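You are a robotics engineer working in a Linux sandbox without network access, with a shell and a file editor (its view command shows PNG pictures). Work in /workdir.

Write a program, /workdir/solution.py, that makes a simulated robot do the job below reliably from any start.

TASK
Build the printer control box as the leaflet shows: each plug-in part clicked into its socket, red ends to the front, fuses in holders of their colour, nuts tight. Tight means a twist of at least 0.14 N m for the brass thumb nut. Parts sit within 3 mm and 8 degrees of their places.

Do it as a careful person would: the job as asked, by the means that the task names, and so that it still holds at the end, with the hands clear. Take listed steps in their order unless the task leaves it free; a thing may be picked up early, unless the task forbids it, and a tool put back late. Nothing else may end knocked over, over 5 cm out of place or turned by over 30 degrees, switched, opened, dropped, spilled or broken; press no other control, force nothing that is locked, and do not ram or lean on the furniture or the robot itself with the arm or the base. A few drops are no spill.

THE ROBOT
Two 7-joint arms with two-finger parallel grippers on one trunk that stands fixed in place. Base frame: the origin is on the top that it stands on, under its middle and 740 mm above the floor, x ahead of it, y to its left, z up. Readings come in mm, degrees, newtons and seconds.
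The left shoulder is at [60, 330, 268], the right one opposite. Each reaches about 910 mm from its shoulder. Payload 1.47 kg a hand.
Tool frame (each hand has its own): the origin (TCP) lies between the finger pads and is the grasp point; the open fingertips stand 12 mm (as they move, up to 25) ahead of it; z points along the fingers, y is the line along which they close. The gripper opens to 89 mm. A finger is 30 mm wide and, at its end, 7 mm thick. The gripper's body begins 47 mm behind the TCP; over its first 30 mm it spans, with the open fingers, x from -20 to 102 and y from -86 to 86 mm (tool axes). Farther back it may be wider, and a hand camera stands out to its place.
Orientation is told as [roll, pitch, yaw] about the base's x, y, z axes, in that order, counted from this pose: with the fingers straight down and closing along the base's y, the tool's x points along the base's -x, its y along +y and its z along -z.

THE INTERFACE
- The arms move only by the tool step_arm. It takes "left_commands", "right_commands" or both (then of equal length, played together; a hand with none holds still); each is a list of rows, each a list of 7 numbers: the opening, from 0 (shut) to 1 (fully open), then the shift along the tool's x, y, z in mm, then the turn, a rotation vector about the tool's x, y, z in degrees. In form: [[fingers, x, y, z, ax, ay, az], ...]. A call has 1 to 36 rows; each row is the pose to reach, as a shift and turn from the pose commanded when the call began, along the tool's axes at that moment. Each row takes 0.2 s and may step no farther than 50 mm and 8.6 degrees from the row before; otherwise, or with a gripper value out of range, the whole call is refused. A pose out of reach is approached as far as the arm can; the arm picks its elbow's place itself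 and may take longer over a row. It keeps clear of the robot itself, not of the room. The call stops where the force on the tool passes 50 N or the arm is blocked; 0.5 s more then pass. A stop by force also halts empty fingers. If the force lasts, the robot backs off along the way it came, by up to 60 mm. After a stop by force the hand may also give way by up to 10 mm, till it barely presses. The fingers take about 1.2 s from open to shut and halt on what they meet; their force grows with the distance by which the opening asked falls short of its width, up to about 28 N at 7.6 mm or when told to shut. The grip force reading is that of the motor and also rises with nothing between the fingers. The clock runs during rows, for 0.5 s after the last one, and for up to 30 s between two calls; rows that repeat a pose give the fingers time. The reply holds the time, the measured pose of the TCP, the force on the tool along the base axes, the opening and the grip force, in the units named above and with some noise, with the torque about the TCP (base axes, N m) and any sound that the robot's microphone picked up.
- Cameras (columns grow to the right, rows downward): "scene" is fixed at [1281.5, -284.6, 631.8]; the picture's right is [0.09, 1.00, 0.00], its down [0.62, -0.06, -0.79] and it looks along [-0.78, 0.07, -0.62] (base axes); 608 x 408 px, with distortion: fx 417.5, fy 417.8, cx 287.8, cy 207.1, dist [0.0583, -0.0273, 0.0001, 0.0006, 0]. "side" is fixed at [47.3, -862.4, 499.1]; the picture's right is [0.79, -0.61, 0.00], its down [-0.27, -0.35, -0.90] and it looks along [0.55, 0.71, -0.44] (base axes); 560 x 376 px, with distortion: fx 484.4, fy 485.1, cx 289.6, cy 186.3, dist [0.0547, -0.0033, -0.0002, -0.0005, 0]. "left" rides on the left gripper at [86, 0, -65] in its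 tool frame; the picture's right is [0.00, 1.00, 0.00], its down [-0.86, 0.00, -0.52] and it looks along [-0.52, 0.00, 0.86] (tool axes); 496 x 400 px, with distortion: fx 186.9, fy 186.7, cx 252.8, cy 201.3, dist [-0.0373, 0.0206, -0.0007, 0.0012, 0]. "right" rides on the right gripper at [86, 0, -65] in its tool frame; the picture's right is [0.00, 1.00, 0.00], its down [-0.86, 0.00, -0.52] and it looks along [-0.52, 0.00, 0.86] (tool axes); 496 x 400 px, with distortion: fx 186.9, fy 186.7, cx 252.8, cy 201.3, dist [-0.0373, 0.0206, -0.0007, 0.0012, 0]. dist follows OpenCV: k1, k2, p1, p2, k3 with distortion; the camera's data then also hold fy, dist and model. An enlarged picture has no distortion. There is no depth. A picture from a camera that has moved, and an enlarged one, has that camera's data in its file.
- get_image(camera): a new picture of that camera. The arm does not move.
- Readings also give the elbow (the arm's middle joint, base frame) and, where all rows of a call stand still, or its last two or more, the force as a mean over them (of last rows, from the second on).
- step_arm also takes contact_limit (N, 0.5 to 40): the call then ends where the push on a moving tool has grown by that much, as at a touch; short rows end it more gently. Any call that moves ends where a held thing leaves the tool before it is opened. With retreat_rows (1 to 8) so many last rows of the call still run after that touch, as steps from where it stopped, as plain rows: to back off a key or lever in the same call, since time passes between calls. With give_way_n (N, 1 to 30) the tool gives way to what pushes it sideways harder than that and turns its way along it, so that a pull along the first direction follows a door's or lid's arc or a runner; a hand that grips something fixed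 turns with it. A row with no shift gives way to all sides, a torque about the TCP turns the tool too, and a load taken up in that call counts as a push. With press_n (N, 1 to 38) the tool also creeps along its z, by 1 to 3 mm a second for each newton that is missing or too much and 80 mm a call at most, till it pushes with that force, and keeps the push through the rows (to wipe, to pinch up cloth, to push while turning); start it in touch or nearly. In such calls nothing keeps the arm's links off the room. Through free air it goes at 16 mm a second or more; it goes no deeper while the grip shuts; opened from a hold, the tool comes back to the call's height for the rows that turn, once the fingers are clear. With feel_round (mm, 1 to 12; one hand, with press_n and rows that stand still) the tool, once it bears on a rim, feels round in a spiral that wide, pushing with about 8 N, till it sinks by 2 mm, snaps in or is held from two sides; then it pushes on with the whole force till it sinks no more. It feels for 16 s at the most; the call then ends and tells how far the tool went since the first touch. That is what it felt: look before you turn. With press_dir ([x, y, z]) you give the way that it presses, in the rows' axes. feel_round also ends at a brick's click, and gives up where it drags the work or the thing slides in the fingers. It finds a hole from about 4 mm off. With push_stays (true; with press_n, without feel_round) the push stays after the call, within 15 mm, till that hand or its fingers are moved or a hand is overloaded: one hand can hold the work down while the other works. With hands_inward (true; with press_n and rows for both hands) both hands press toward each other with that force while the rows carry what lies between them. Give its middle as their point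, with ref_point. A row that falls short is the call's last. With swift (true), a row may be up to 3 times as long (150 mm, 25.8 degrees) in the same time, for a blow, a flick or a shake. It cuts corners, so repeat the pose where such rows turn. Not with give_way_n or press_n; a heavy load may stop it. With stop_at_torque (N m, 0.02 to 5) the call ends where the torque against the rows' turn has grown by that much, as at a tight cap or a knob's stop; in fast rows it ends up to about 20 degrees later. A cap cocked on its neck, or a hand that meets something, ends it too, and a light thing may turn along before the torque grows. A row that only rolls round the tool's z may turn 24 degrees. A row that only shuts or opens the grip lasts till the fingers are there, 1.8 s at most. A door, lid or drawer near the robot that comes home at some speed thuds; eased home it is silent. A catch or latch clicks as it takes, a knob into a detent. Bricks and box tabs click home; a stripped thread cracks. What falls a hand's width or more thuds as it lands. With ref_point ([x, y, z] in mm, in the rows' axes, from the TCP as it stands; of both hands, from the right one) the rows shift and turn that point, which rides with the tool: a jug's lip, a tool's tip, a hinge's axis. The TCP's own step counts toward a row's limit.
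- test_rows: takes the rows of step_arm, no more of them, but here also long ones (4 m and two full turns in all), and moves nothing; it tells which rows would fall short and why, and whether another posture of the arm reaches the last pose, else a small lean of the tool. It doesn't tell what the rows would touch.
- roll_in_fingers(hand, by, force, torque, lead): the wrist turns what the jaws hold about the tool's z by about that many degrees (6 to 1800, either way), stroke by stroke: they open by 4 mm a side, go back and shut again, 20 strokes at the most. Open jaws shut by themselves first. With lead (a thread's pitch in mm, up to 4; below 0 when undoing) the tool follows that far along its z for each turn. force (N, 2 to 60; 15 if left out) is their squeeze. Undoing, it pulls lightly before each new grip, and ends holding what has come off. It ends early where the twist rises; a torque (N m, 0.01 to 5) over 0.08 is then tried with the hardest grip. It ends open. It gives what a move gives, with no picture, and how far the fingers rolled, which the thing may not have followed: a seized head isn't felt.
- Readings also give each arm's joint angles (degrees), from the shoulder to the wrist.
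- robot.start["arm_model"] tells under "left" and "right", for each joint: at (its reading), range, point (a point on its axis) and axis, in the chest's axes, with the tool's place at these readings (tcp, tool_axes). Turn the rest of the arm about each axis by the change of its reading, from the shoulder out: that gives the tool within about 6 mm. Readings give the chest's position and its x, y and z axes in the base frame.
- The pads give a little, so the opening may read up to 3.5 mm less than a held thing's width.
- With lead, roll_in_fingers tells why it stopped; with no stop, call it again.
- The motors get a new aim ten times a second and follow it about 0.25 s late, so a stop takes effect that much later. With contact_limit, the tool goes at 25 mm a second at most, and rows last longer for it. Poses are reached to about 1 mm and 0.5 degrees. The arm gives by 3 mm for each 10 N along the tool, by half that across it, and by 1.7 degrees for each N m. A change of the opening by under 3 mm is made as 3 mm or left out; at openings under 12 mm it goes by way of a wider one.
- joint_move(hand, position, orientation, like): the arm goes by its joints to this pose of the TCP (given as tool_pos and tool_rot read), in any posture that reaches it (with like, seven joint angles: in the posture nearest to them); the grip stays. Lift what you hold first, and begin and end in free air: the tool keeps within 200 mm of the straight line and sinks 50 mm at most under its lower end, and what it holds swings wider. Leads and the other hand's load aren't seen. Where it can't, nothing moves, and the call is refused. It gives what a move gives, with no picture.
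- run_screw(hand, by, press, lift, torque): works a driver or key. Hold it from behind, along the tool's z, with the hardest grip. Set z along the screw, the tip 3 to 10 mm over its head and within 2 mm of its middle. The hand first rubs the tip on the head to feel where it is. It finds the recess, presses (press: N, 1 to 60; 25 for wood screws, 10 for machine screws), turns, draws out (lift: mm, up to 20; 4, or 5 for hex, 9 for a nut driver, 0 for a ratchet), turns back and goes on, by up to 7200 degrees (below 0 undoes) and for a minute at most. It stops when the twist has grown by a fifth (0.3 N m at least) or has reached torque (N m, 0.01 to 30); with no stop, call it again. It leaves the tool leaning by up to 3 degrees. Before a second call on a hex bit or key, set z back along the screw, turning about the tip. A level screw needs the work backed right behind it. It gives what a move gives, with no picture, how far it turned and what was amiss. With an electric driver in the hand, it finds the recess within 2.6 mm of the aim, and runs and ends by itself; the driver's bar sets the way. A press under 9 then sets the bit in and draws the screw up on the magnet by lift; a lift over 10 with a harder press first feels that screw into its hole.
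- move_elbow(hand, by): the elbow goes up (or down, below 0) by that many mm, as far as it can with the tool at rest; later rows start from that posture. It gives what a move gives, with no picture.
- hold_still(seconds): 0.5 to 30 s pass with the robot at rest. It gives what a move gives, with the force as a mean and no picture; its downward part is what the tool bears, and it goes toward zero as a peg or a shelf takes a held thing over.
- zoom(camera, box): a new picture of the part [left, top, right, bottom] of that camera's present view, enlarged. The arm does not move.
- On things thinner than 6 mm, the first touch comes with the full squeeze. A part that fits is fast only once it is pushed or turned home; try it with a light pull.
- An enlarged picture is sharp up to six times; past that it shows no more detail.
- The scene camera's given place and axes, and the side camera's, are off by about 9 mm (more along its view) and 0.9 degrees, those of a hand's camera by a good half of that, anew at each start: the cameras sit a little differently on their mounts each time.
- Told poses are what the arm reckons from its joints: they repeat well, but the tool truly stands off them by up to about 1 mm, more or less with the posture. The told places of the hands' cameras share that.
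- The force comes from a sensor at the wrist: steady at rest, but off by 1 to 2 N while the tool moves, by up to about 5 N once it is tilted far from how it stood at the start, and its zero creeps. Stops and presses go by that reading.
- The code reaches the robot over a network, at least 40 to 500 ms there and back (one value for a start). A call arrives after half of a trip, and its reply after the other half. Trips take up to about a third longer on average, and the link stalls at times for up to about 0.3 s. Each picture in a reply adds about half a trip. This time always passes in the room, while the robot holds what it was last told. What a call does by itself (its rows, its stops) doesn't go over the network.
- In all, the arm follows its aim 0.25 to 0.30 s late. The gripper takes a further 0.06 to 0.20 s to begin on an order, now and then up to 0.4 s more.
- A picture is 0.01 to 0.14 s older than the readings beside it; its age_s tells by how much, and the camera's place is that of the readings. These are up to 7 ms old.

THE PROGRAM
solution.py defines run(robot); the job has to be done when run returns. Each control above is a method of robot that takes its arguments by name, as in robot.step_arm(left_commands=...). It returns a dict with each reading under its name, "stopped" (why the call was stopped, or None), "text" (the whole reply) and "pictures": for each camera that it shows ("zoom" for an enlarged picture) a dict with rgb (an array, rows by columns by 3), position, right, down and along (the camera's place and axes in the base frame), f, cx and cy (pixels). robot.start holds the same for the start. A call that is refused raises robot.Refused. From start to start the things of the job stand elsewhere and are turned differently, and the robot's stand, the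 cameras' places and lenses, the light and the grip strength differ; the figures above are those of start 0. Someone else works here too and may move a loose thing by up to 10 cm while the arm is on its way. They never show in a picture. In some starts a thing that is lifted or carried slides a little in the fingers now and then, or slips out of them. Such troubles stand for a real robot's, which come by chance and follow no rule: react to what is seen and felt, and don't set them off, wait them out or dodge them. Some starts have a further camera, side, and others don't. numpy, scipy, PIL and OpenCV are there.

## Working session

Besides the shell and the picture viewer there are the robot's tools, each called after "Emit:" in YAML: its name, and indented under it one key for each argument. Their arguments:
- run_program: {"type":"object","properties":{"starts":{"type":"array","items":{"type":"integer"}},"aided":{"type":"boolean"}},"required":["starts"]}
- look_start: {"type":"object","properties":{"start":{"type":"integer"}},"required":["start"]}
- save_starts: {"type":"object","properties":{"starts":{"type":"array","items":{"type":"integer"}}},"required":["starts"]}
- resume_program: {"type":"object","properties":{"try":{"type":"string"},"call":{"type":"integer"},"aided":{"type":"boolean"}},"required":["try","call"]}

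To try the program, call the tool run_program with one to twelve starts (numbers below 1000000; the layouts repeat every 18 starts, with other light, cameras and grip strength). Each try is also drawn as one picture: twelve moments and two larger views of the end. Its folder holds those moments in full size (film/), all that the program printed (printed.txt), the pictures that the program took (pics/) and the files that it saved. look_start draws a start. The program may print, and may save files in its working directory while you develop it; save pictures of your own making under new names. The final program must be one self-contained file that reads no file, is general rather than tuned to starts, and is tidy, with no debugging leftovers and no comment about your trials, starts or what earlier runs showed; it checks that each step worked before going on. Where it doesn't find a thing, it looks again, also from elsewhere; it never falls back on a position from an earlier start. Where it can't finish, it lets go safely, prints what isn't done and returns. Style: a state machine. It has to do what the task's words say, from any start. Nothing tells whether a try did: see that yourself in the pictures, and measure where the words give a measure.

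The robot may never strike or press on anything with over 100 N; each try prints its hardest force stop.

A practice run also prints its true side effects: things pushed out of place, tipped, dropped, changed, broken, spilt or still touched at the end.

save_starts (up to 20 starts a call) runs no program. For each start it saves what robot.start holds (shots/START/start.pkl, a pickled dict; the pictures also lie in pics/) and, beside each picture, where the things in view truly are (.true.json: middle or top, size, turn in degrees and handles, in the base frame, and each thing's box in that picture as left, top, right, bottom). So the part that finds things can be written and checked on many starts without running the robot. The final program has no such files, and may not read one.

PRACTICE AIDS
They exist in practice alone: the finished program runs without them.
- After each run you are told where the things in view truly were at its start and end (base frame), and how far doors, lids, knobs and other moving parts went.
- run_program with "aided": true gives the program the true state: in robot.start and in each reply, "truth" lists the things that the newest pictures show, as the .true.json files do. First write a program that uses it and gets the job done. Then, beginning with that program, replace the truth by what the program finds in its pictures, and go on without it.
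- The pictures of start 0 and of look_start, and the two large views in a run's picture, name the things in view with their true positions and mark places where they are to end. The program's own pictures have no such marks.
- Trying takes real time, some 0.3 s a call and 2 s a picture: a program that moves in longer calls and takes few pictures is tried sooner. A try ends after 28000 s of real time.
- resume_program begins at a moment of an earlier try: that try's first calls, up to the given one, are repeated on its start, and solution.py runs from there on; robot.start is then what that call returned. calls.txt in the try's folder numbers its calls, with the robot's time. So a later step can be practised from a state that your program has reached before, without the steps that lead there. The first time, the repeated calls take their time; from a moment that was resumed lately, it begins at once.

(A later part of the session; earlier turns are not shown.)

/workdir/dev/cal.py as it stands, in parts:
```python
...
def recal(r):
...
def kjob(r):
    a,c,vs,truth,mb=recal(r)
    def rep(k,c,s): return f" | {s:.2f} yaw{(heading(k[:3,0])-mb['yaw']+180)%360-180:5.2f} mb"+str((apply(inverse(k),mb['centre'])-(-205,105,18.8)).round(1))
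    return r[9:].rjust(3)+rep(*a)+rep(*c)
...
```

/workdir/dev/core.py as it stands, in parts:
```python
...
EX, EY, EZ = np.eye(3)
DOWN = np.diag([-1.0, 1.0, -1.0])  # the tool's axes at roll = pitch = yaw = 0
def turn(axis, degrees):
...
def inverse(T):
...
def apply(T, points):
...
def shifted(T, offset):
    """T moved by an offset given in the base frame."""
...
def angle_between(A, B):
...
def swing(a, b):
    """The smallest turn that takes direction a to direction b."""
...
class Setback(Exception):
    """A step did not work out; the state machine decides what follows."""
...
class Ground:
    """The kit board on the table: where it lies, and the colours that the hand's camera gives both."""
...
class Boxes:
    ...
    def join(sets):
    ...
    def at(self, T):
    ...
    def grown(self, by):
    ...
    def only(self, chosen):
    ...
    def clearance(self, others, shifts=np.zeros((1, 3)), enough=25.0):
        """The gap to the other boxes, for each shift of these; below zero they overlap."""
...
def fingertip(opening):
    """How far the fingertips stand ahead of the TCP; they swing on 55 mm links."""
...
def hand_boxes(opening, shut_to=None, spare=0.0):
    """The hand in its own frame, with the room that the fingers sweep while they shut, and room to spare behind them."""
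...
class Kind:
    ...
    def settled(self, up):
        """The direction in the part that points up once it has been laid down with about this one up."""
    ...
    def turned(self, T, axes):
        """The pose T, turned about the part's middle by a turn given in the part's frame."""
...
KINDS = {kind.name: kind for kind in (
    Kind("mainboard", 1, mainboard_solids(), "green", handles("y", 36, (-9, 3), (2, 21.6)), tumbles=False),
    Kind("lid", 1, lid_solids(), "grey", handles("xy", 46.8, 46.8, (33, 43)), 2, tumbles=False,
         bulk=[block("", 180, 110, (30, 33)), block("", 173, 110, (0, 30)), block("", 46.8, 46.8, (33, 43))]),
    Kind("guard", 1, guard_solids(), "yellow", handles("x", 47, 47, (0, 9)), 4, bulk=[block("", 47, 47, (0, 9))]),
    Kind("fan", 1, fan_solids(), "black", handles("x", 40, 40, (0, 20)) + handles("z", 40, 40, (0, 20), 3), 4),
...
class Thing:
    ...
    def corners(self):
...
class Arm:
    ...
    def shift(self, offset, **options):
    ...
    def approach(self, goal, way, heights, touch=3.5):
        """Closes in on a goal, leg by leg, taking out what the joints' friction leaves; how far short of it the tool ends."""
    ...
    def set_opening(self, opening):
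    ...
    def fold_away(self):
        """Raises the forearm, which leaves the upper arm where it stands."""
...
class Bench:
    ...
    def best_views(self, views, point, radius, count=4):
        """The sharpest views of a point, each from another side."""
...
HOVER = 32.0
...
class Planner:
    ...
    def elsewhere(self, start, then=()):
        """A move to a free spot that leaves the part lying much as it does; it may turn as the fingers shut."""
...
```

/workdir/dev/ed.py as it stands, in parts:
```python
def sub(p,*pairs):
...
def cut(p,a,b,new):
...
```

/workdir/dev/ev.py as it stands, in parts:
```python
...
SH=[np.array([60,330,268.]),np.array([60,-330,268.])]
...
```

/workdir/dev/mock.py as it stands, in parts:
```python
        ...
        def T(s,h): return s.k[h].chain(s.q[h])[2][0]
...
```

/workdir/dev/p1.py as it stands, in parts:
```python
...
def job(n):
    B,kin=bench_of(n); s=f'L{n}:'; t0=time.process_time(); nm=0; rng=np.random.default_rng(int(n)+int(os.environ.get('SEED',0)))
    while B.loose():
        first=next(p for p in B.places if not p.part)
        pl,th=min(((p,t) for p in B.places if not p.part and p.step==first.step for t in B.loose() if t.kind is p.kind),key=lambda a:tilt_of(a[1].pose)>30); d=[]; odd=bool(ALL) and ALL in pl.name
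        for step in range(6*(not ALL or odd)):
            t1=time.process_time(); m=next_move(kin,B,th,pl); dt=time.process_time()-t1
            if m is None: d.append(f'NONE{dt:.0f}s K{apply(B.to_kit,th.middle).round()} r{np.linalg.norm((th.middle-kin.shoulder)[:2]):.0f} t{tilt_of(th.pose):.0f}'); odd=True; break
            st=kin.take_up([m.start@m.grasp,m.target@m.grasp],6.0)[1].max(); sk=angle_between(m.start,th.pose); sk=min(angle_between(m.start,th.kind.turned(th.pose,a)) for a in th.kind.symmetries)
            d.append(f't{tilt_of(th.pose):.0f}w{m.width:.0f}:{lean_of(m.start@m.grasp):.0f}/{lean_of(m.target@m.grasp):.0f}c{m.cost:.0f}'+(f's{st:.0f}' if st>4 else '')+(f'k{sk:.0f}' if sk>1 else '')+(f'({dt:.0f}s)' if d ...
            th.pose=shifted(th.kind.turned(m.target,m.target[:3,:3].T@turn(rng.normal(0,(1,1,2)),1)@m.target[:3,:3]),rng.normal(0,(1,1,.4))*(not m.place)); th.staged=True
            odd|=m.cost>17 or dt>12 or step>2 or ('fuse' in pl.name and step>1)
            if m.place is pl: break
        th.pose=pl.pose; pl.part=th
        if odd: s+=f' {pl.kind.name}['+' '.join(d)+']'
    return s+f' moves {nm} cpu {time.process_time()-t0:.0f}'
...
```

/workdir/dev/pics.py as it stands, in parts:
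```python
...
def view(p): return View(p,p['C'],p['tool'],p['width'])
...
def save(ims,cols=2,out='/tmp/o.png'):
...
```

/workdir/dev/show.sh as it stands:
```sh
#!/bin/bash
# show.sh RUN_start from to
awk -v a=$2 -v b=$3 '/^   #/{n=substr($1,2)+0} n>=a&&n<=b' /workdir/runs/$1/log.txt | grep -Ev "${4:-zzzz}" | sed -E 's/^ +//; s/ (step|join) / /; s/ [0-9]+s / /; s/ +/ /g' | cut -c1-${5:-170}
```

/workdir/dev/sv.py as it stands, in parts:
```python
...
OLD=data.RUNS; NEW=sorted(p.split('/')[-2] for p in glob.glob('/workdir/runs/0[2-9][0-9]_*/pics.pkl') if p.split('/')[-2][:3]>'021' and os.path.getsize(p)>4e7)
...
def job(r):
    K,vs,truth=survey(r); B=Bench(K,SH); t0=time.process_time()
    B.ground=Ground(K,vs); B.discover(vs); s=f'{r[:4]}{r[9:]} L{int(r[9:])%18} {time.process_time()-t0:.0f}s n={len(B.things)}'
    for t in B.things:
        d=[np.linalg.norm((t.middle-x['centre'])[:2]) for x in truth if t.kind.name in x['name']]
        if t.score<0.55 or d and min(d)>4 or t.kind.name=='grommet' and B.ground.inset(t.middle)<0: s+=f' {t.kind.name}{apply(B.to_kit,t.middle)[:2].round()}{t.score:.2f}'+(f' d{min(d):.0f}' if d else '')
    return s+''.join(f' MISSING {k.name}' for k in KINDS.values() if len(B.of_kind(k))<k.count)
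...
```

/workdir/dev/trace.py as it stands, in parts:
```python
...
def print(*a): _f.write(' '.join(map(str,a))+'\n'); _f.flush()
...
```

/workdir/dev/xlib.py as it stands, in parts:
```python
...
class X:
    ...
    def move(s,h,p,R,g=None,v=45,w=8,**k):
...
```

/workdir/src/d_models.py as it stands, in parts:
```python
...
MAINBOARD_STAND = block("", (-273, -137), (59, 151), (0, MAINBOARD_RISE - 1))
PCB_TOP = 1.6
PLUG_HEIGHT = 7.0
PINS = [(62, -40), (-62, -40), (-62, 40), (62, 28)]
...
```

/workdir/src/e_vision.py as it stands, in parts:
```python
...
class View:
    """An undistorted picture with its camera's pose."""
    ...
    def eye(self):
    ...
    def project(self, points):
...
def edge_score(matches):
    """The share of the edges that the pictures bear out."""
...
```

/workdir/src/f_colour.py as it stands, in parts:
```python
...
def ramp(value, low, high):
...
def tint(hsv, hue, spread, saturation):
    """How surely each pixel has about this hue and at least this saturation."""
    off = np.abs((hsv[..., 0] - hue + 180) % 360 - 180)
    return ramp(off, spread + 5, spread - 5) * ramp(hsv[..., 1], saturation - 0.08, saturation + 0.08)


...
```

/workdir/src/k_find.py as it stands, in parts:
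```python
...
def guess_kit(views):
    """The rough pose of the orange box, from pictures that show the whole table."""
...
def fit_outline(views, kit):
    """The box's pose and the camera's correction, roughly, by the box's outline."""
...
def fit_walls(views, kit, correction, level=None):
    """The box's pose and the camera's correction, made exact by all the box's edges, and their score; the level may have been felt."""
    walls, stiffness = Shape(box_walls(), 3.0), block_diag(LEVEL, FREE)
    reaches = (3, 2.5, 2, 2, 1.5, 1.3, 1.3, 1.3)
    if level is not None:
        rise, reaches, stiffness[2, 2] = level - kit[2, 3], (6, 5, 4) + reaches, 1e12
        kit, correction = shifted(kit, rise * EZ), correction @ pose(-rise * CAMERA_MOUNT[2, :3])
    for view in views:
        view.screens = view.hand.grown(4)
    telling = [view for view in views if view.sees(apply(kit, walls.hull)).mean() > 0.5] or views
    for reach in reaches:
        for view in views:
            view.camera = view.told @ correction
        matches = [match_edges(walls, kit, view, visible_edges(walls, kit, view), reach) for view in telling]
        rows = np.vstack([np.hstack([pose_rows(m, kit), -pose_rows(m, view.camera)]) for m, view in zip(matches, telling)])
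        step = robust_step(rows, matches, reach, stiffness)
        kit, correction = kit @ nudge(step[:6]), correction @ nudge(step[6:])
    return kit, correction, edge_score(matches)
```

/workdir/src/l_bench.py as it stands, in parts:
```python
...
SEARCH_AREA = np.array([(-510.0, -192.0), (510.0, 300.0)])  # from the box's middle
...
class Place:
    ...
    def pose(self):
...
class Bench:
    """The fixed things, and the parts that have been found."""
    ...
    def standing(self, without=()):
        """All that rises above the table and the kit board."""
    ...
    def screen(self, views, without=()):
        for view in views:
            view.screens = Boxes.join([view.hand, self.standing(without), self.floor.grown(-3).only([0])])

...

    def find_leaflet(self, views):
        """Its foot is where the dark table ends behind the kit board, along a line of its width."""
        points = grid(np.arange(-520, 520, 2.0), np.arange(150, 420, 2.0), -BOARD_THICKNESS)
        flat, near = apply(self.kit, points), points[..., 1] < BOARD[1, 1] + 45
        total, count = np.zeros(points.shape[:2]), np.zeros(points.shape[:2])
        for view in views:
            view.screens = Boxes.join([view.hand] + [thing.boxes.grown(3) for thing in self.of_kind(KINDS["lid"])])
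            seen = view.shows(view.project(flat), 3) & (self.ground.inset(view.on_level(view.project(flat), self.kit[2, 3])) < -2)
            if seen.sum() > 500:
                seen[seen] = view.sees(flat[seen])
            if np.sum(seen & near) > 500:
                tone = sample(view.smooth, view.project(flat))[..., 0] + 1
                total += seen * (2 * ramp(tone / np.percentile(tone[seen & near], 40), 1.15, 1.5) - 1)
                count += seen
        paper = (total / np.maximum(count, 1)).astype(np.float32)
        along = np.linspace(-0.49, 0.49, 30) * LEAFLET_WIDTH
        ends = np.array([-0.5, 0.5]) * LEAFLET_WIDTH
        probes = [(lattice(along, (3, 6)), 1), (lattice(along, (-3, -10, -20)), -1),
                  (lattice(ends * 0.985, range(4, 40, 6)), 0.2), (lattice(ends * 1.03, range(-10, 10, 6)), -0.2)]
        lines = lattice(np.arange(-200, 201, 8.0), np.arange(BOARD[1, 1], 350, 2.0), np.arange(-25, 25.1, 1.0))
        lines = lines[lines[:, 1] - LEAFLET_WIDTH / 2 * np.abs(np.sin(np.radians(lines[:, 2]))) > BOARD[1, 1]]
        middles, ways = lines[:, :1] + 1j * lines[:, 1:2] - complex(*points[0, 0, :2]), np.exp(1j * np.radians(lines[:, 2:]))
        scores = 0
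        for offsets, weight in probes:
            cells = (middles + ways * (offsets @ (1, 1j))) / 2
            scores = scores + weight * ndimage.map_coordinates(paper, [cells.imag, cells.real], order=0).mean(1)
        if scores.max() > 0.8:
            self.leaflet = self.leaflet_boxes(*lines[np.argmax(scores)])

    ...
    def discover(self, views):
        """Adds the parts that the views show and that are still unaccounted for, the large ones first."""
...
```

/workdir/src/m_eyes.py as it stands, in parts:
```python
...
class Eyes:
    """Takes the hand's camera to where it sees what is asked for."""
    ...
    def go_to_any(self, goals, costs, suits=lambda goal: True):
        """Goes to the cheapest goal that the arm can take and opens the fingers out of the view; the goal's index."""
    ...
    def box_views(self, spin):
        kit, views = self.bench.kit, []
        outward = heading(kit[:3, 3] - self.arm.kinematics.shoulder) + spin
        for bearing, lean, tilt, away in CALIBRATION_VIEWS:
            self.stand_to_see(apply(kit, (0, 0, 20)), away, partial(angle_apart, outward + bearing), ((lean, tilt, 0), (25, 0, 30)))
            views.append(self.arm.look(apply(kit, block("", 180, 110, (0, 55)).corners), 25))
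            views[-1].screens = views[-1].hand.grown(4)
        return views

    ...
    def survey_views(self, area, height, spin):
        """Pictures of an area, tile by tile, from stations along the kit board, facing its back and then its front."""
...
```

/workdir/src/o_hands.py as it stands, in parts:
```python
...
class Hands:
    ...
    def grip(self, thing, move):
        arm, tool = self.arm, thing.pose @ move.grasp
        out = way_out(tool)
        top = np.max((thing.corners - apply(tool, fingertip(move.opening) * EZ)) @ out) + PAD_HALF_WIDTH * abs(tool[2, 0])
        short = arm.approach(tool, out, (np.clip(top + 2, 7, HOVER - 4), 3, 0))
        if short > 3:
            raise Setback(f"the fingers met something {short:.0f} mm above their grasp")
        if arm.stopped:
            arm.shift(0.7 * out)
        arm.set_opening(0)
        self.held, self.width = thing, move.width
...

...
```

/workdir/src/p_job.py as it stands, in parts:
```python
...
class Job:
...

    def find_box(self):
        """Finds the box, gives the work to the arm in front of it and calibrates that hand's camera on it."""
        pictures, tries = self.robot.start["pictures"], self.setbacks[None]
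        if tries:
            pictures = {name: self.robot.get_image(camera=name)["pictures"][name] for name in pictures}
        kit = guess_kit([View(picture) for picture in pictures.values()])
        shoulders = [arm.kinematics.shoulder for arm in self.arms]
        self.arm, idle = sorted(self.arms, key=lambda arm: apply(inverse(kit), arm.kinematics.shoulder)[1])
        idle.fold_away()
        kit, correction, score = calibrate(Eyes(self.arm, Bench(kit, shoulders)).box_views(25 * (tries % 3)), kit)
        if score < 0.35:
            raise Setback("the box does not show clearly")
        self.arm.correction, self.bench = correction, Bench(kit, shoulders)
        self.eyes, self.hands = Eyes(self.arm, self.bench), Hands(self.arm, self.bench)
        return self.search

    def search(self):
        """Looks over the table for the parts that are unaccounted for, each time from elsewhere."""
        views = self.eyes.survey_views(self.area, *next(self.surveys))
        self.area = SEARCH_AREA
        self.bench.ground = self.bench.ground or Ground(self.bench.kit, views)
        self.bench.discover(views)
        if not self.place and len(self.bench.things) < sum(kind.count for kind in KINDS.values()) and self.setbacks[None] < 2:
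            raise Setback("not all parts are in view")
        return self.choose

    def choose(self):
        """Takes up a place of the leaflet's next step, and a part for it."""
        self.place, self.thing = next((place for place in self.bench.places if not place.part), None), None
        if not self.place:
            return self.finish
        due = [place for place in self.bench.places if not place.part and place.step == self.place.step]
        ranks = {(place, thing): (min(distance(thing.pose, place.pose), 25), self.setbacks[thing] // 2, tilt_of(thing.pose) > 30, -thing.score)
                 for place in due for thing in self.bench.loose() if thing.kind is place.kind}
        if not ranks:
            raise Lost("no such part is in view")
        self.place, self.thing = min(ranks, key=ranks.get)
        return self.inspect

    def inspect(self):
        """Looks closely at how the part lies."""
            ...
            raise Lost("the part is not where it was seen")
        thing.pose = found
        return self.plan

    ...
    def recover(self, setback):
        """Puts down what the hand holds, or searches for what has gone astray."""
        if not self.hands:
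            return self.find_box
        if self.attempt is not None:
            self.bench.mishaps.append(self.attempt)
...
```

```bash
cd /workdir && PYTHONPATH=dev python3 - <<'E'
from ed import sub, cut
cut('src/p_job.py','    def find_box(self):','    def choose(self):','''    def find_box(self):
        """Finds the box, gives the work to the arm in front of it and looks at it from all sides."""
        pictures, tries = self.robot.start["pictures"], self.setbacks[None]
        if tries:
            pictures = {name: self.robot.get_image(camera=name)["pictures"][name] for name in pictures}
        kit = guess_kit([View(picture) for picture in pictures.values()])
        self.arm, idle = sorted(self.arms, key=lambda arm: apply(inverse(kit), arm.kinematics.shoulder)[1])
        idle.fold_away()
        self.set_up(kit, np.eye(4))
        views = self.eyes.box_views(25 * (tries % 3))
        self.set_up(*fit_walls(views, *fit_outline(views, kit)))
        return partial(self.feel_box, views)

    def feel_box(self, views):
        """Touches the box's floor, as pictures tell its height only roughly."""
        floor = apply(self.bench.kit, BOX_FLOOR) + fingertip(0) * EZ
        tools = [pose(floor, turn(EZ, yaw) @ DOWN) for yaw in range(0, 360, 15)]
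        tool = tools[self.eyes.go_to_any([shifted(T, 75 * EZ) for T in tools], 0)]
        self.arm.set_opening(0)
        rise = self.arm.approach(tool, EZ, (18, 7, 1, -5, -9))
        self.hands.rise(80)
        if abs(rise) > 7:
            raise Setback("the box's floor is not where it was seen")
        return partial(self.calibrate, views, self.bench.kit[2, 3] + rise)

    def calibrate(self, views, level):
        """Looks over the whole table and calibrates the hand's camera on all pictures of the box."""
        survey = self.eyes.survey_views(SEARCH_AREA, *next(self.surveys))
        self.set_up(*fit_walls(views + survey, self.bench.kit, self.arm.correction, level))
        self.bench.ground = Ground(self.bench.kit, survey)
        return partial(self.take_stock, survey)

    def search(self):
        """Looks for the parts that are unaccounted for, each time from elsewhere."""
        area, self.area = self.area, SEARCH_AREA
        return partial(self.take_stock, self.eyes.survey_views(area, *next(self.surveys)))

    def take_stock(self, views):
        self.bench.discover(views)
        if not self.place and len(self.bench.things) < sum(kind.count for kind in KINDS.values()) and self.setbacks[None] < 2:
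            raise Setback("not all parts are in view")
        return self.choose

''')
sub('src/p_job.py','''    def find_box(self):''','''    def set_up(self, kit, correction):
        self.arm.correction, self.bench = correction, Bench(kit, [arm.kinematics.shoulder for arm in self.arms])
        self.eyes, self.hands = Eyes(self.arm, self.bench), Hands(self.arm, self.bench)

    def find_box(self):''','''        if not self.hands:
            return self.find_box
''','''        if not (self.bench and self.bench.ground):
            return self.find_box
''','''        thing.pose = found
        return self.plan''','''        thing.pose = self.bench.at_rest(thing.kind, found) if thing.staged else found
        return self.plan''')
sub('src/k_find.py','''    return kit, correction, edge_score(matches)
''','''    if edge_score(matches) < 0.33:
        raise Setback("the box does not show clearly")
    return kit, correction
''',"all the box's edges, and their score; the level","all the box's edges; its level")
sub('src/d_models.py','PCB_TOP = 1.6\n','BOX_FLOOR = (0, -22, 4)  # a bare spot on it\nPCB_TOP = 1.6\n')
sub('src/m_eyes.py','''            views[-1].screens = views[-1].hand.grown(4)
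''','')
sub('src/l_bench.py','''    def find_leaflet(self, views):''','''    def at_rest(self, kind, T):
        """The pose of rest on the kit board to which T comes close, if there is one; else T."""
        settling = swing(kind.settled(T[2, :3]), T[2, :3])
        flat = kind.turned(T, settling)
        sink = apply(flat, kind.shape.hull)[:, 2].min() - self.kit[2, 3]
        return shifted(flat, -sink * EZ) if angle_between(settling, np.eye(3)) < 5 and abs(sink) < 2 else T

    def find_leaflet(self, views):''')
sub('src/o_hands.py','''        short = arm.approach(tool, out, (np.clip(top + 2, 7, HOVER - 4), 3, 0))
''','''        grazing = hand_boxes(move.opening, move.width).at(tool).clearance(self.bench.floor)[0] < 1.5
        short = arm.approach(tool, out, (np.clip(top + 2, 7, HOVER - 4), 3, -2.5 * grazing))
''','''            arm.shift(0.7 * out)
''','''            arm.shift((0.7 + fingertip(max(move.width, 18)) - fingertip(max(move.opening, 18))) * out)
''')
sub('dev/p1.py','th.staged=True','th.staged=True; th.pose=B.at_rest(th.kind,th.pose)')
sub('dev/cal.py','def rep(k,c,s): return f" | {s:.2f} ','def rep(k,c): return f" | ')
E
python3 dev/build.py dev/trace.py; time ALL=fuse dev/py p1.py 3 10 17; cat dev/mock.py
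```

```text
L3: yellow fuse[t4w6:4/0c2] red fuse[t91w19:1/0c6 t90w19:75/15c18s5 t0w6:0/0c2] moves 4 cpu 1
L10: yellow fuse[t1w6:1/0c2] red fuse[t92w20:2/0c7 t90w19:75/15c18s5 t0w6:0/0c2] moves 4 cpu 4
L17: yellow fuse[t0w19:10/10c5 t0w6:0/0c3] red fuse[t91w19:9/10c11k12(6s) t90w19:75/15c14 t0w6:0/0c3] moves 5 cpu 7
# kinematic dry run of solution.py (trace build) with vision stubbed: mock.py [layouts]
import sys,os,pickle,time,glob,types,re,numpy as np
from multiprocessing import Pool
def go(n):
    os.makedirs(f'/tmp/mock/{n}',exist_ok=True); os.chdir(f'/tmp/mock/{n}')
    m=types.ModuleType('sol'); sys.modules['sol']=m; exec(compile(open('/workdir/solution.py').read(),'/workdir/solution.py','exec'),m.__dict__)
    D=pickle.load(open(f'/workdir/dev/benches/{n}.pkl','rb')); S=dict(D['start']); S['pictures']=pickle.load(open(f'/workdir/shots/{n}/start.pkl','rb'))['pictures']
    def cam(T): T=T@m.CAMERA_MOUNT; return dict(position=T[:3,3],right=T[:3,0],down=T[:3,1],along=T[:3,2])
    for h in('left','right'): S['pictures'][h].update(cam(m.pose(S[h+'_tool_pos'],m.Rotation.from_euler('xyz',S[h+'_tool_rot'],degrees=True).as_matrix()@m.DOWN)))
    class Rb:
        class Refused(Exception): pass
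        start=S
        def __init__(s): s.k={h:m.Kinematics(S,h) for h in('left','right')}; s.q={h:np.array(S[h+'_joint angles']) for h in s.k}; s.t=0; s.w=89
        def T(s,h): return s.k[h].chain(s.q[h])[2][0]
        def rep(s,h,stopped=None,text=''):
            T=s.T(h); s.t+=0.8
            return {h+'_tool_pos':T[:3,3],h+'_tool_rot':m.Rotation.from_matrix(T[:3,:3]@m.DOWN).as_euler('xyz',degrees=True),h+'_joint angles':s.q[h],h+'_grip_width':round(s.w,1),'text':text,'stopped':stopped,'time_s':s.t}
        def joint_move(s,hand,position,orientation,like):
            T=m.pose(position,m.Rotation.from_euler('xyz',orientation,degrees=True).as_matrix()@m.DOWN); q=s.k[hand].solve(T,like,margin=0)[0][0]
            s.t+=1.5+np.abs(q-s.q[hand]).max()/90; s.q[hand]=q; return s.rep(hand)
        def step_arm(s,contact_limit=None,press_n=None,press_dir=None,give_way_n=None,stop_at_torque=None,**k):
            (key,rows),=k.items(); h=key[:-9]; T0=s.T(h); job=m._J[0]; stop=None; rows=np.array(rows); assert len(rows)<=36 and 0<=rows[0,0]<=1
            w=rows[-1,0]*89; th=job.thing
            if w<s.w and th is not None and job.move and s.w>=job.move.width-.1 and th.boxes.distances(m.apply(T0,m.lattice(range(-14,15,2),(0,job.move.width/2-.5),(12,16,m.fingertip(job.move.width)-.5)))).min()<.3: w=max(w,job.move.width)
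            if w==0 and job.hands and job.hands.held: w=s.w
            s.w=w; last=np.eye(4)
            for r in rows:
                d=m.pose(r[1:4],m.turn(r[4:],1)); assert m.distance(d,last)<50 and m.angle_between(d,last)<24; last=d; T=T0@d; s.t+=.2
                if contact_limit and job.hands.held: low=(job.move.target@job.hands.grasp)[2,3]
                elif contact_limit and w==0: low=th.corners[:,2].max()+m.fingertip(0)
                else: low=-1e9
                if T[2,3]<low: T[2,3]=low; stop='touch'
                q,ok=s.k[h].solve(T,s.q[h],margin=0); s.q[h]=q[0]
                if stop: break
            return s.rep(h,stop,'heard: snap' if press_n and press_n>(15 if th.kind.count>1 else 25) else '')
        def zoom(s,camera,box): r=s.rep(camera); s.t-=.3; r['pictures']={'zoom':dict(S['pictures'][camera],rgb=np.zeros((4,4,3)),dist=0,**cam(s.T(camera)))}; return r
        def roll_in_fingers(s,hand,**k):
            job=m._J[0]; s.q[hand]=s.k[hand].solve(job.move.target@job.hands.grasp,s.q[hand])[0][0]; s.w=27; return s.rep(hand,TIGHT)
    class G(m.Ground):
        def __init__(s,kit,views): s.kit=kit; s.to_kit=m.inverse(kit); s.grey=s.board=0
    G.__name__='Ground'; G.__module__='sol'; m.Ground=G
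    m.guess_kit=lambda v:D['K']; m.calibrate=lambda v,k:(D['K'],np.eye(4),1); m.fit_edges=lambda s,T,*a,**k:(T,.8)
    m.search_pose=lambda *a:(m._J[0].thing.pose,1.); m.Clues=lambda *a:types.SimpleNamespace(colour_score=lambda T:.5)
    def disc(B,views):
        if not B.things: B.leaflet=B.leaflet_boxes(*D['leaflet']); B.things=[m.Thing(m.KINDS[k],T) for k,T in D['things']]
    m.Bench.discover=disc
    m.run(Rb()); L=open('log.txt').read().split('\n')
    bad=[l for l in L if l and not re.match(r'\s|==',l)]
    if 'Traceback' in ''.join(bad): bad=L[-9:]
    return f'L{n}: moves {sum("plan " in l for l in L)} '+' | '.join(bad)[:700]
TIGHT='the twist at the wrist rose to the torque asked for'
if __name__=='__main__':
    with Pool(2,maxtasksperchild=1) as p:
        for s in p.imap(go,sys.argv[1:] or sorted(int(os.path.basename(f)[:-4]) for f in glob.glob('/workdir/dev/benches/*.pkl'))): print(s,flush=True)
real	0m9.032s
user	0m12.669s
sys	0m0.271s
```

```bash
cd /workdir && PYTHONPATH=dev python3 - <<'E'
from ed import sub, cut
sub('src/o_hands.py','.clearance(self.bench.floor)[0] < 1.5','.clearance(self.bench.floor, -1.5 * out[None])[0] < 0')
sub('dev/mock.py',"m.calibrate=lambda v,k:(D['K'],np.eye(4),1)","m.fit_outline=m.fit_walls=lambda *a:(D['K'],np.eye(4))",
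 "elif contact_limit and w==0: low=th.corners[:,2].max()+m.fingertip(0)","elif contact_limit and w==0: low=(th.corners[:,2].max() if th else D['K'][2,3]+4)+m.fingertip(0)")
sub('dev/sv.py',"    K,vs,truth=survey(r); B=Bench(K,SH); t0","    from cal import recal\n    _,(K,C),vs,truth,_=recal(r); B=Bench(K,SH); t0")
sub('src/l_bench.py','''            view.screens = Boxes.join([view.hand, self.standing(without), self.floor.grown(-3).only([0])])''',
'''            view.screens = Boxes.join([view.hand, self.standing(without), self.leaflet.grown(8), self.floor.grown(-3).only([0])])''')
sub('src/f_colour.py','''    """How surely each pixel has about this hue and at least this saturation."""
    off = np.abs((hsv[..., 0] - hue + 180) % 360 - 180)
    return ramp(off, spread + 5, spread - 5) * ramp(hsv[..., 1], saturation - 0.08, saturation + 0.08)''',
'''    """How surely each pixel has about this hue and at least this saturation, of which strong light leaves less."""
    off = np.abs((hsv[..., 0] - hue + 180) % 360 - 180)
    return ramp(off, spread + 5, spread - 5) * ramp(hsv[..., 1] - saturation * (1 - 0.45 * ramp(hsv[..., 2], 0.65, 0.9)), -0.08, 0.08)''')
E
python3 dev/build.py dev/trace.py; time dev/py sv.py
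```

```text
011_0 L0 37s n=20
011_3 L3 39s n=20 driver[-380.  -17.]0.48 d0 wifi[350.   7.]0.51 d0
011_4 L4 30s n=20 wifi[355.   4.]0.54 d2
011_8 L8 28s n=20 wifi[294. -85.]0.54 d1
011_10 L10 29s n=20
011_11 L11 28s n=20 grommet[ 29. 193.]0.65 d1
011_12 L12 36s n=20 driver[-189.    5.]0.54 d0 driver[-391.  -53.]0.39 d1 wifi[ 357. -147.]0.54 d0
011_13 L13 28s n=20
011_16 L16 35s n=20 wifi[ 316. -157.]0.50 d1
011_17 L17 28s n=20
010_109 L1 18s n=20
010_110 L2 22s n=20 driver[-378.    7.]0.51 d0 grommet[-65. 184.]0.39 d1
010_114 L6 24s n=20
010_115 L7 26s n=20 mainboard[-205.  105.]0.53 d0 driver[-244. -139.]0.51 d1 driver[-386.  -40.]0.50 d1 wifi[ 240. -145.]0.47 d1
010_117 L9 21s n=20 lid[315. 175.]0.45 d0
010_122 L14 19s n=20 grommet[138.  80.]0.52 d110
010_123 L15 29s n=20
022_0 L0 29s n=20
022_1 L1 28s n=20
022_2 L2 31s n=20 grommet[-64. 184.]0.49 d1
022_3 L3 30s n=20 driver[-380.  -17.]0.47 d0 wifi[351.   7.]0.52 d1
022_4 L4 30s n=20 wifi[355.   4.]0.55 d1
022_5 L5 28s n=20
025_181 L1 35s n=20
025_182 L2 30s n=20 grommet[-65. 184.]0.45 d1
025_183 L3 37s n=20 driver[-379.  -17.]0.39 d1 yellow fuse[185. -65.]0.50 d1 wifi[350.   7.]0.47 d1
025_185 L5 28s n=20
025_187 L7 30s n=20 driver[-386.  -40.]0.52 d1 wifi[ 239. -144.]0.40 d1
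real	7m29.206s
user	13m55.858s
sys	0m23.385s
```

```bash
cd /workdir && cat > dev/t1.py <<'E'
from cal import *
_,(K,C),vs,truth,_=recal([r for r in OLD if r.endswith('122')][0]); B=Bench(K,SH); B.ground=Ground(K,vs)
print([(t['name'],apply(B.to_kit,t['centre']).round().tolist(),t.get('tilt')) for t in truth if 'grom' in t['name']])
oc=Bench.candidates; ims=[]
def cand(self,views,points,chart,kinds):
    r=oc(self,views,points,chart,kinds)
    if kinds[0].name=='grommet':
        print([(apply(B.to_kit,t.middle).round().tolist(),round(t.score,2)) for t in r])
        cv2.imwrite('/tmp/c.png',cv2.resize((255*np.clip(chart,0,1))[::-1].astype('uint8'),None,fx=3,fy=3))
        t=[t for t in r if abs(apply(B.to_kit,t.middle)[0]-138)<9][0]
        g=max((t['centre'] for t in truth if 'grom' in t['name']),key=lambda c:apply(B.to_kit,c)[1])
        for c in (t.middle,np.array(g)):
          for v in self.best_views(views,c,12):
            p=v.project(c); s=v.f/np.linalg.norm(v.eye-c)*45
            ims.append(cv2.resize(cv2.getRectSubPix(v.rgb,(int(2*s),int(2*s)),tuple(map(float,p))),(250,250)))
    return r
Bench.candidates=cand
B.discover(vs); save(ims,4)
print([(t.kind.name,apply(B.to_kit,t.middle).round().tolist()) for t in B.things if t.kind.name in('fan','nut')])
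a,b=cv2.imread('/tmp/o.png'),cv2.imread('/tmp/c.png'); cv2.imwrite('/tmp/o.png',np.vstack([a,b[:,:1000]]))
E
dev/py t1.py
```

```text
[('cable grommet', [97.0, 182.0, -6.0], 90), ('cable grommet', [-17.0, 93.0, 11.0], 0)]
[([-18.0, 92.0, 11.0], np.float64(1.07)), ([96.0, 181.0, -6.0], np.float64(0.47)), ([-381.0, -78.0, 5.0], np.float64(0.27)), ([-420.0, -98.0, -3.0], np.float64(0.16)), ([138.0, 80.0, 44.0], np.float64(0.52)), ([238.0, -123.0, -6.0], np.float64(0.34)), ([188.0, 175.0, 4.0], np.float64(0.38)), ([-79.0, 51.0, 8.0], np.float64(0.2))]
[('fan', [136.0, 8.0, 10.0]), ('nut', [95.0, 120.0, 5.0]), ('nut', [43.0, 108.0, 5.0])]
```

View /tmp/o.png

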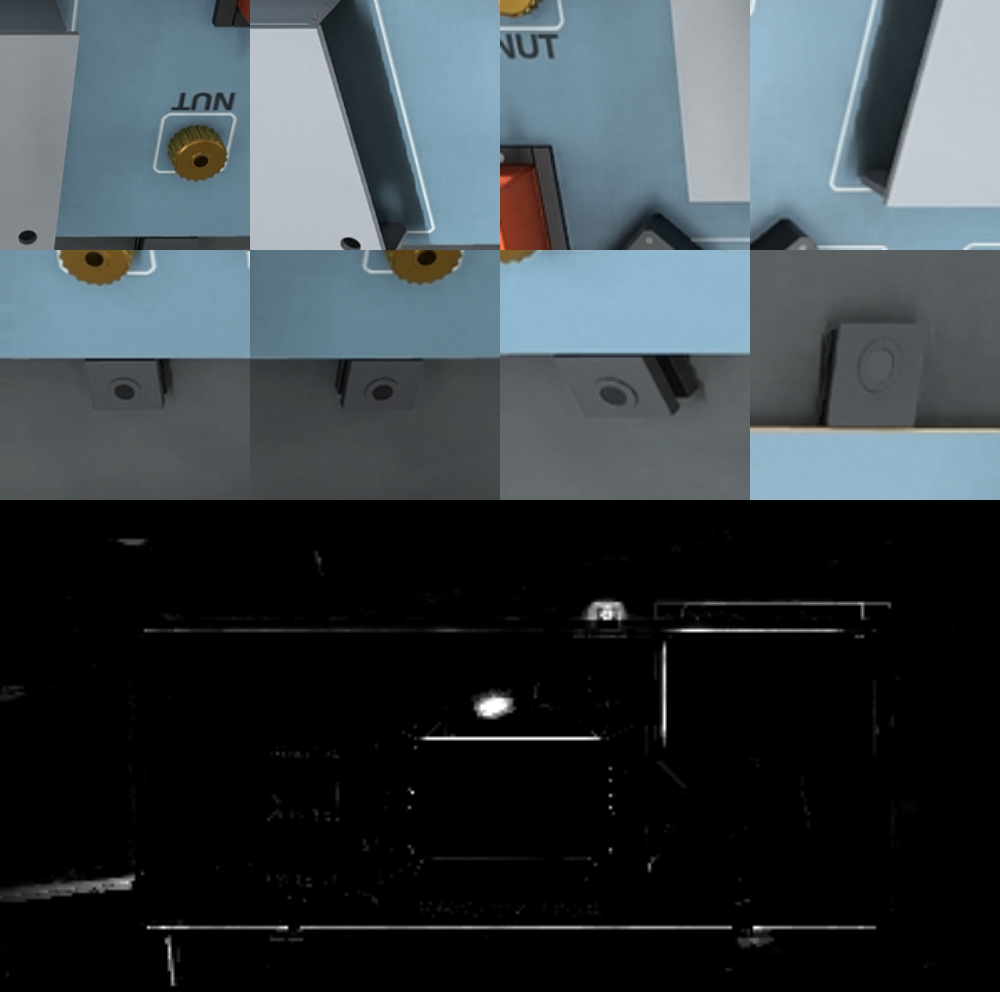

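```bash
cd /workdir && for f in runs/02[2-5]_*/log.txt runs/01[5-9]_*/log.txt; do grep -B4 -E "slipped|leaves the tool|left the|thud" $f | grep -v pic | sed -E 's/^ +//' | cut -c1-200 | sed "s|^|${f:5:12} |" | grep -E "slipped|left|thud"; done | head -30
```

```text
022_start4/l #289 510s lift/rise step  (73.0 -116.6 74.6) F(-0.4 0.0 0.1) w0.0 stopped in row 4 (right hand): the held thing left the tool; the commanded pose is now the measured one
022_start4/l driver 3: the part has slipped out of the fingers
025_start182 #132 182s carry/travel step  (-139.1 -82.7 57.7) F(-0.3 0.1 -0.4) w0.0 stopped in row 3 (left hand): the held thing left the tool; the commanded pose is now the measured one
025_start182 driver 1: the arm could not come down: stopped in row 3 (left hand): the held thing left the tool; the commanded pose is now the measured one
025_start185 #919 1701s carry/travel step  (-60.2 130.1 100.0) F(0.0 1.6 0.2) w0.0 heard: thud | stopped in row 1 (left hand): the held thing left the tool; the commanded pose is now the measured one
025_start185 yellow fuse: the arm could not rise: stopped in row 1 (left hand): the held thing left the tool; the commanded pose is now the measured one
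```

```bash
cd /workdir && dev/show.sh 025_start185 905 945 'pic|survey|go_to_any' 190; echo; dev/show.sh 025_start182 124 134 'pic' 150; echo; dev/show.sh 022_start4 284 290 pic 150
```

```text
#907 travel/swing_to (-61.3 129.2 70.4) F(-0.2 1.6 0.5) w88.8 
inspect 0.88 (-60.8 129.9 -0.0) t0 y44 err(0.2 -0.3 -3.0) tt0
plan w6 open16 0/0 c6.0 -> yellow fuse
#909 reach/set_opening (-61.4 129.2 70.3) F(-0.3 1.4 0.5) w15.2 
#910 travel/swing_to (-60.7 130.2 75.6) F(-0.4 1.5 0.5) w15.2 
refind True 0.87 d(0.0 0.0 -0.0)(-0.0 -0.0 -0.0) (-60.8 129.9 -0.0) t0 y44 err(0.1 -0.3 -3.0) tt0
#912 grip/approach c3.5 (-61.0 130.6 49.9) F(-0.4 1.3 0.5) w15.2 
#913 grip/approach c3.5 (-60.7 129.9 46.3) F(-0.3 1.5 0.5) w15.2 
#914 grip/approach c3.5 (-60.9 129.9 42.7) F(-0.1 1.5 0.2) w15.2 
#915 grip/set_opening (-60.9 129.9 42.9) F(-0.3 1.7 0.6) w5.6 
#916 grip/lift (-60.5 130.0 48.6) F(-0.3 1.5 0.3) w5.2 
#917 lift/rise (-60.4 130.0 80.8) F(-0.4 1.3 0.1) w5.2 
study_hold 0.34 d(tool)(-0.3 -0.1 -0.0)(-0.0 0.1 0.0) w5.2 err(0.2 -0.5 -3.4) tt3
#919 carry/travel (-60.2 130.1 100.0) F(0.0 1.6 0.2) w0.0 heard: thud | stopped in row 1 (left hand): the held thing left the tool; the commanded pose is now the measured one
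yellow fuse: the arm could not rise: stopped in row 1 (left hand): the held thing left the tool; the commanded pose is now the measured one
#920 let_go/set_opening (-60.5 130.3 99.5) F(-0.2 1.4 0.3) w12.0 
#921 recover/rise (-60.3 129.9 132.9) F(-0.3 1.7 0.1) w12.0 
#922 travel/swing_to (-60.0 16.8 215.1) F(-0.2 1.5 0.2) w12.0 
#929 travel/swing_to (-60.9 87.7 214.9) F(-0.1 1.6 0.5) w88.8 
discover yel(-58 131)0.98
== red fuse call 934 t 1717 cpu 129
#935 travel/swing_to (136.1 -63.4 100.2) F(-0.2 1.4 0.2) w88.8 
#939 travel/swing_to (135.4 -65.8 95.7) F(-0.2 1.7 0.2) w88.8 
inspect 0.91 (136.0 -63.7 0.9) t0 y0 err(0.9 -0.2 -2.0) tt0
plan w6 open16 0/0 c2.6 -> red fuse
#942 reach/set_opening (135.5 -66.0 70.2) F(0.0 1.6 0.6) w15.2 
#943 travel/swing_to (135.6 -66.1 69.4) F(-0.3 1.7 0.2) w15.2 
refind True 0.83 d(0.0 -0.3 -0.0)(0.0 0.0 -0.1) (136.0 -64.0 0.9) t0 y-0 err(0.9 -0.6 -2.0) tt0
#945 grip/approach c3.5 (135.7 -66.1 48.0) F(-0.3 1.5 0.3) w15.2 

#124 grip/approach c3.5 (-28.9 96.3 29.5) F(-0.4 0.2 -0.1) w22.3 
#125 grip/set_opening (-29.0 96.2 29.3) F(-0.2 0.0 -0.3) w12.8 
#126 grip/lift (-29.2 96.4 36.8) F(-0.5 0.3 -0.4) w12.8 
#127 lift/rise (-28.4 95.9 68.2) F(-0.1 -0.2 0.0) w12.8 
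study_hold 0.52 d(tool)(-0.4 0.2 0.1)(0.0 -0.5 0.0) w12.8 err(-0.2 -0.3 0.0) tt95
#129 carry/travel (-28.2 96.5 157.9) F(-0.3 0.2 -0.3) w12.8 
REFUSED joint_move was refused: it found no way there; nothing moved [ 13.1 9.2 -4.6 119.1 25.4 47.9 92.2] [ -30. 45. 0. 84. 66. 95. -133.]
#130 swing_to/swing_to (-78.7 24.6 130.8) F(-0.2 0.4 -0.4) w12.8 
#131 swing_to/swing_to (-139.1 -82.5 158.6) F(-0.3 0.2 -0.5) w12.8 
#132 carry/travel (-139.1 -82.7 57.7) F(-0.3 0.1 -0.4) w0.0 stopped in row 3 (left hand): the held thing left the tool; the commanded pose is now the 
driver 1: the arm could not come down: stopped in row 3 (left hand): the held thing left the tool; the commanded pose is now the measured one
#133 let_go/set_opening (-139.2 -82.8 57.8) F(-0.1 0.3 -0.3) w11.9 
#134 recover/rise (-138.5 -82.4 89.5) F(0.0 0.3 -0.3) w11.9 

#284 grip/approach c3.5 (73.6 -117.1 47.8) F(-0.4 -0.1 0.3) w22.9 
#285 grip/approach c3.5 (73.2 -116.0 40.3) F(-0.3 0.0 0.2) w22.9 
#286 grip/approach c3.5 (73.3 -116.3 36.8) F(-0.4 0.0 0.3) w22.9 
#287 grip/set_opening (73.4 -116.3 36.9) F(-0.4 0.0 0.5) w12.7 
#288 grip/lift (73.9 -116.6 43.2) F(-0.4 0.0 0.0) w12.7 
#289 lift/rise (73.0 -116.6 74.6) F(-0.4 0.0 0.1) w0.0 stopped in row 4 (right hand): the held thing left the tool; the commanded pose is now the meas
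driver 3: the part has slipped out of the fingers
#290 let_go/set_opening (73.0 -116.6 74.6) F(-0.4 0.0 0.0) w12.1 
```

```bash
cd /workdir && for d in runs/02[3-5]_* runs/016_* runs/017_*; do echo "$(basename $d) $(stat -c %y $d/solution.py | cut -c12-19) $(stat -c %y $d/log.txt | cut -c12-19) $(stat -c %y $d/film.png | cut -c12-19) $(tail -1 $d/calls.txt) first snap $(ls -tr $d/snap 2>/dev/null| head -1) $(stat -c %y $d/snap/$(ls -tr $d/snap 2>/dev/null| head -1) 2>/dev/null| cut -c12-19)"; done; nproc; free -g | head -2; df -h /workdir | tail -1
```

```text
023_start0 12:05:18 12:08:38 00:00:00 50 121.8 s step_arm first snap  12:05:19
023_start2 12:05:18 12:08:00 00:00:00 50 93.3 s step_arm first snap  12:05:19
024_start0 12:47:32 12:49:30 00:00:00 39 84.5 s step_arm first snap  12:47:33
025_start181 12:52:59 13:19:32 00:00:00 875 1349.9 s step_arm first snap 59.pkl 12:55:03
025_start182 12:52:59 13:33:34 00:00:00 1302 1933.2 s step_arm first snap 61.pkl 12:54:46
025_start183 12:53:11 13:30:50 00:00:00 1206 1812.1 s step_arm first snap 147.pkl 12:56:34
025_start185 12:52:58 13:52:44 00:00:00 1305 2684.4 s step_arm first snap 60.pkl 12:55:12
025_start187 12:53:12 13:14:29 00:00:00 673 1076.3 s step_arm first snap 59.pkl 12:55:13
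016_start0 02:30:32 02:33:44 00:00:00 63 107.0 s zoom first snap 59.pkl 02:33:20
016_start1 02:30:56 02:33:47 00:00:00 63 92.5 s zoom first snap 59.pkl 02:33:24
016_start13 02:30:32 02:33:21 00:00:00 63 95.0 s zoom first snap 59.pkl 02:32:56
016_start15 02:30:56 02:33:56 00:00:00 64 91.8 s zoom first snap 60.pkl 02:33:31
016_start4 02:30:32 02:33:38 00:00:00 63 100.6 s zoom first snap 59.pkl 02:33:14
016_start8 02:30:31 02:33:13 00:00:00 63 89.2 s zoom first snap 59.pkl 02:32:50
016_start9 02:30:55 02:33:45 00:00:00 63 77.5 s zoom first snap 59.pkl 02:33:20
017_start0 02:38:23 02:48:27 00:00:00 291 538.1 s zoom first snap 59.pkl 02:40:31
017_start1 02:38:22 03:01:59 00:00:00 506 787.7 s zoom first snap 59.pkl 02:40:26
017_start15 02:38:22 02:47:04 00:00:00 244 374.9 s zoom first snap 60.pkl 02:40:28
017_start8 02:38:22 02:44:46 00:00:00 199 300.4 s step_arm first snap 59.pkl 02:40:18
017_start9 02:38:37 02:45:34 00:00:00 239 324.1 s step_arm first snap 59.pkl 02:40:32
2
               total        used        free      shared  buff/cache   available
Mem:               3           0           2           0           1           3
/dev/vda        252G  9.7G   72G  12% /
```

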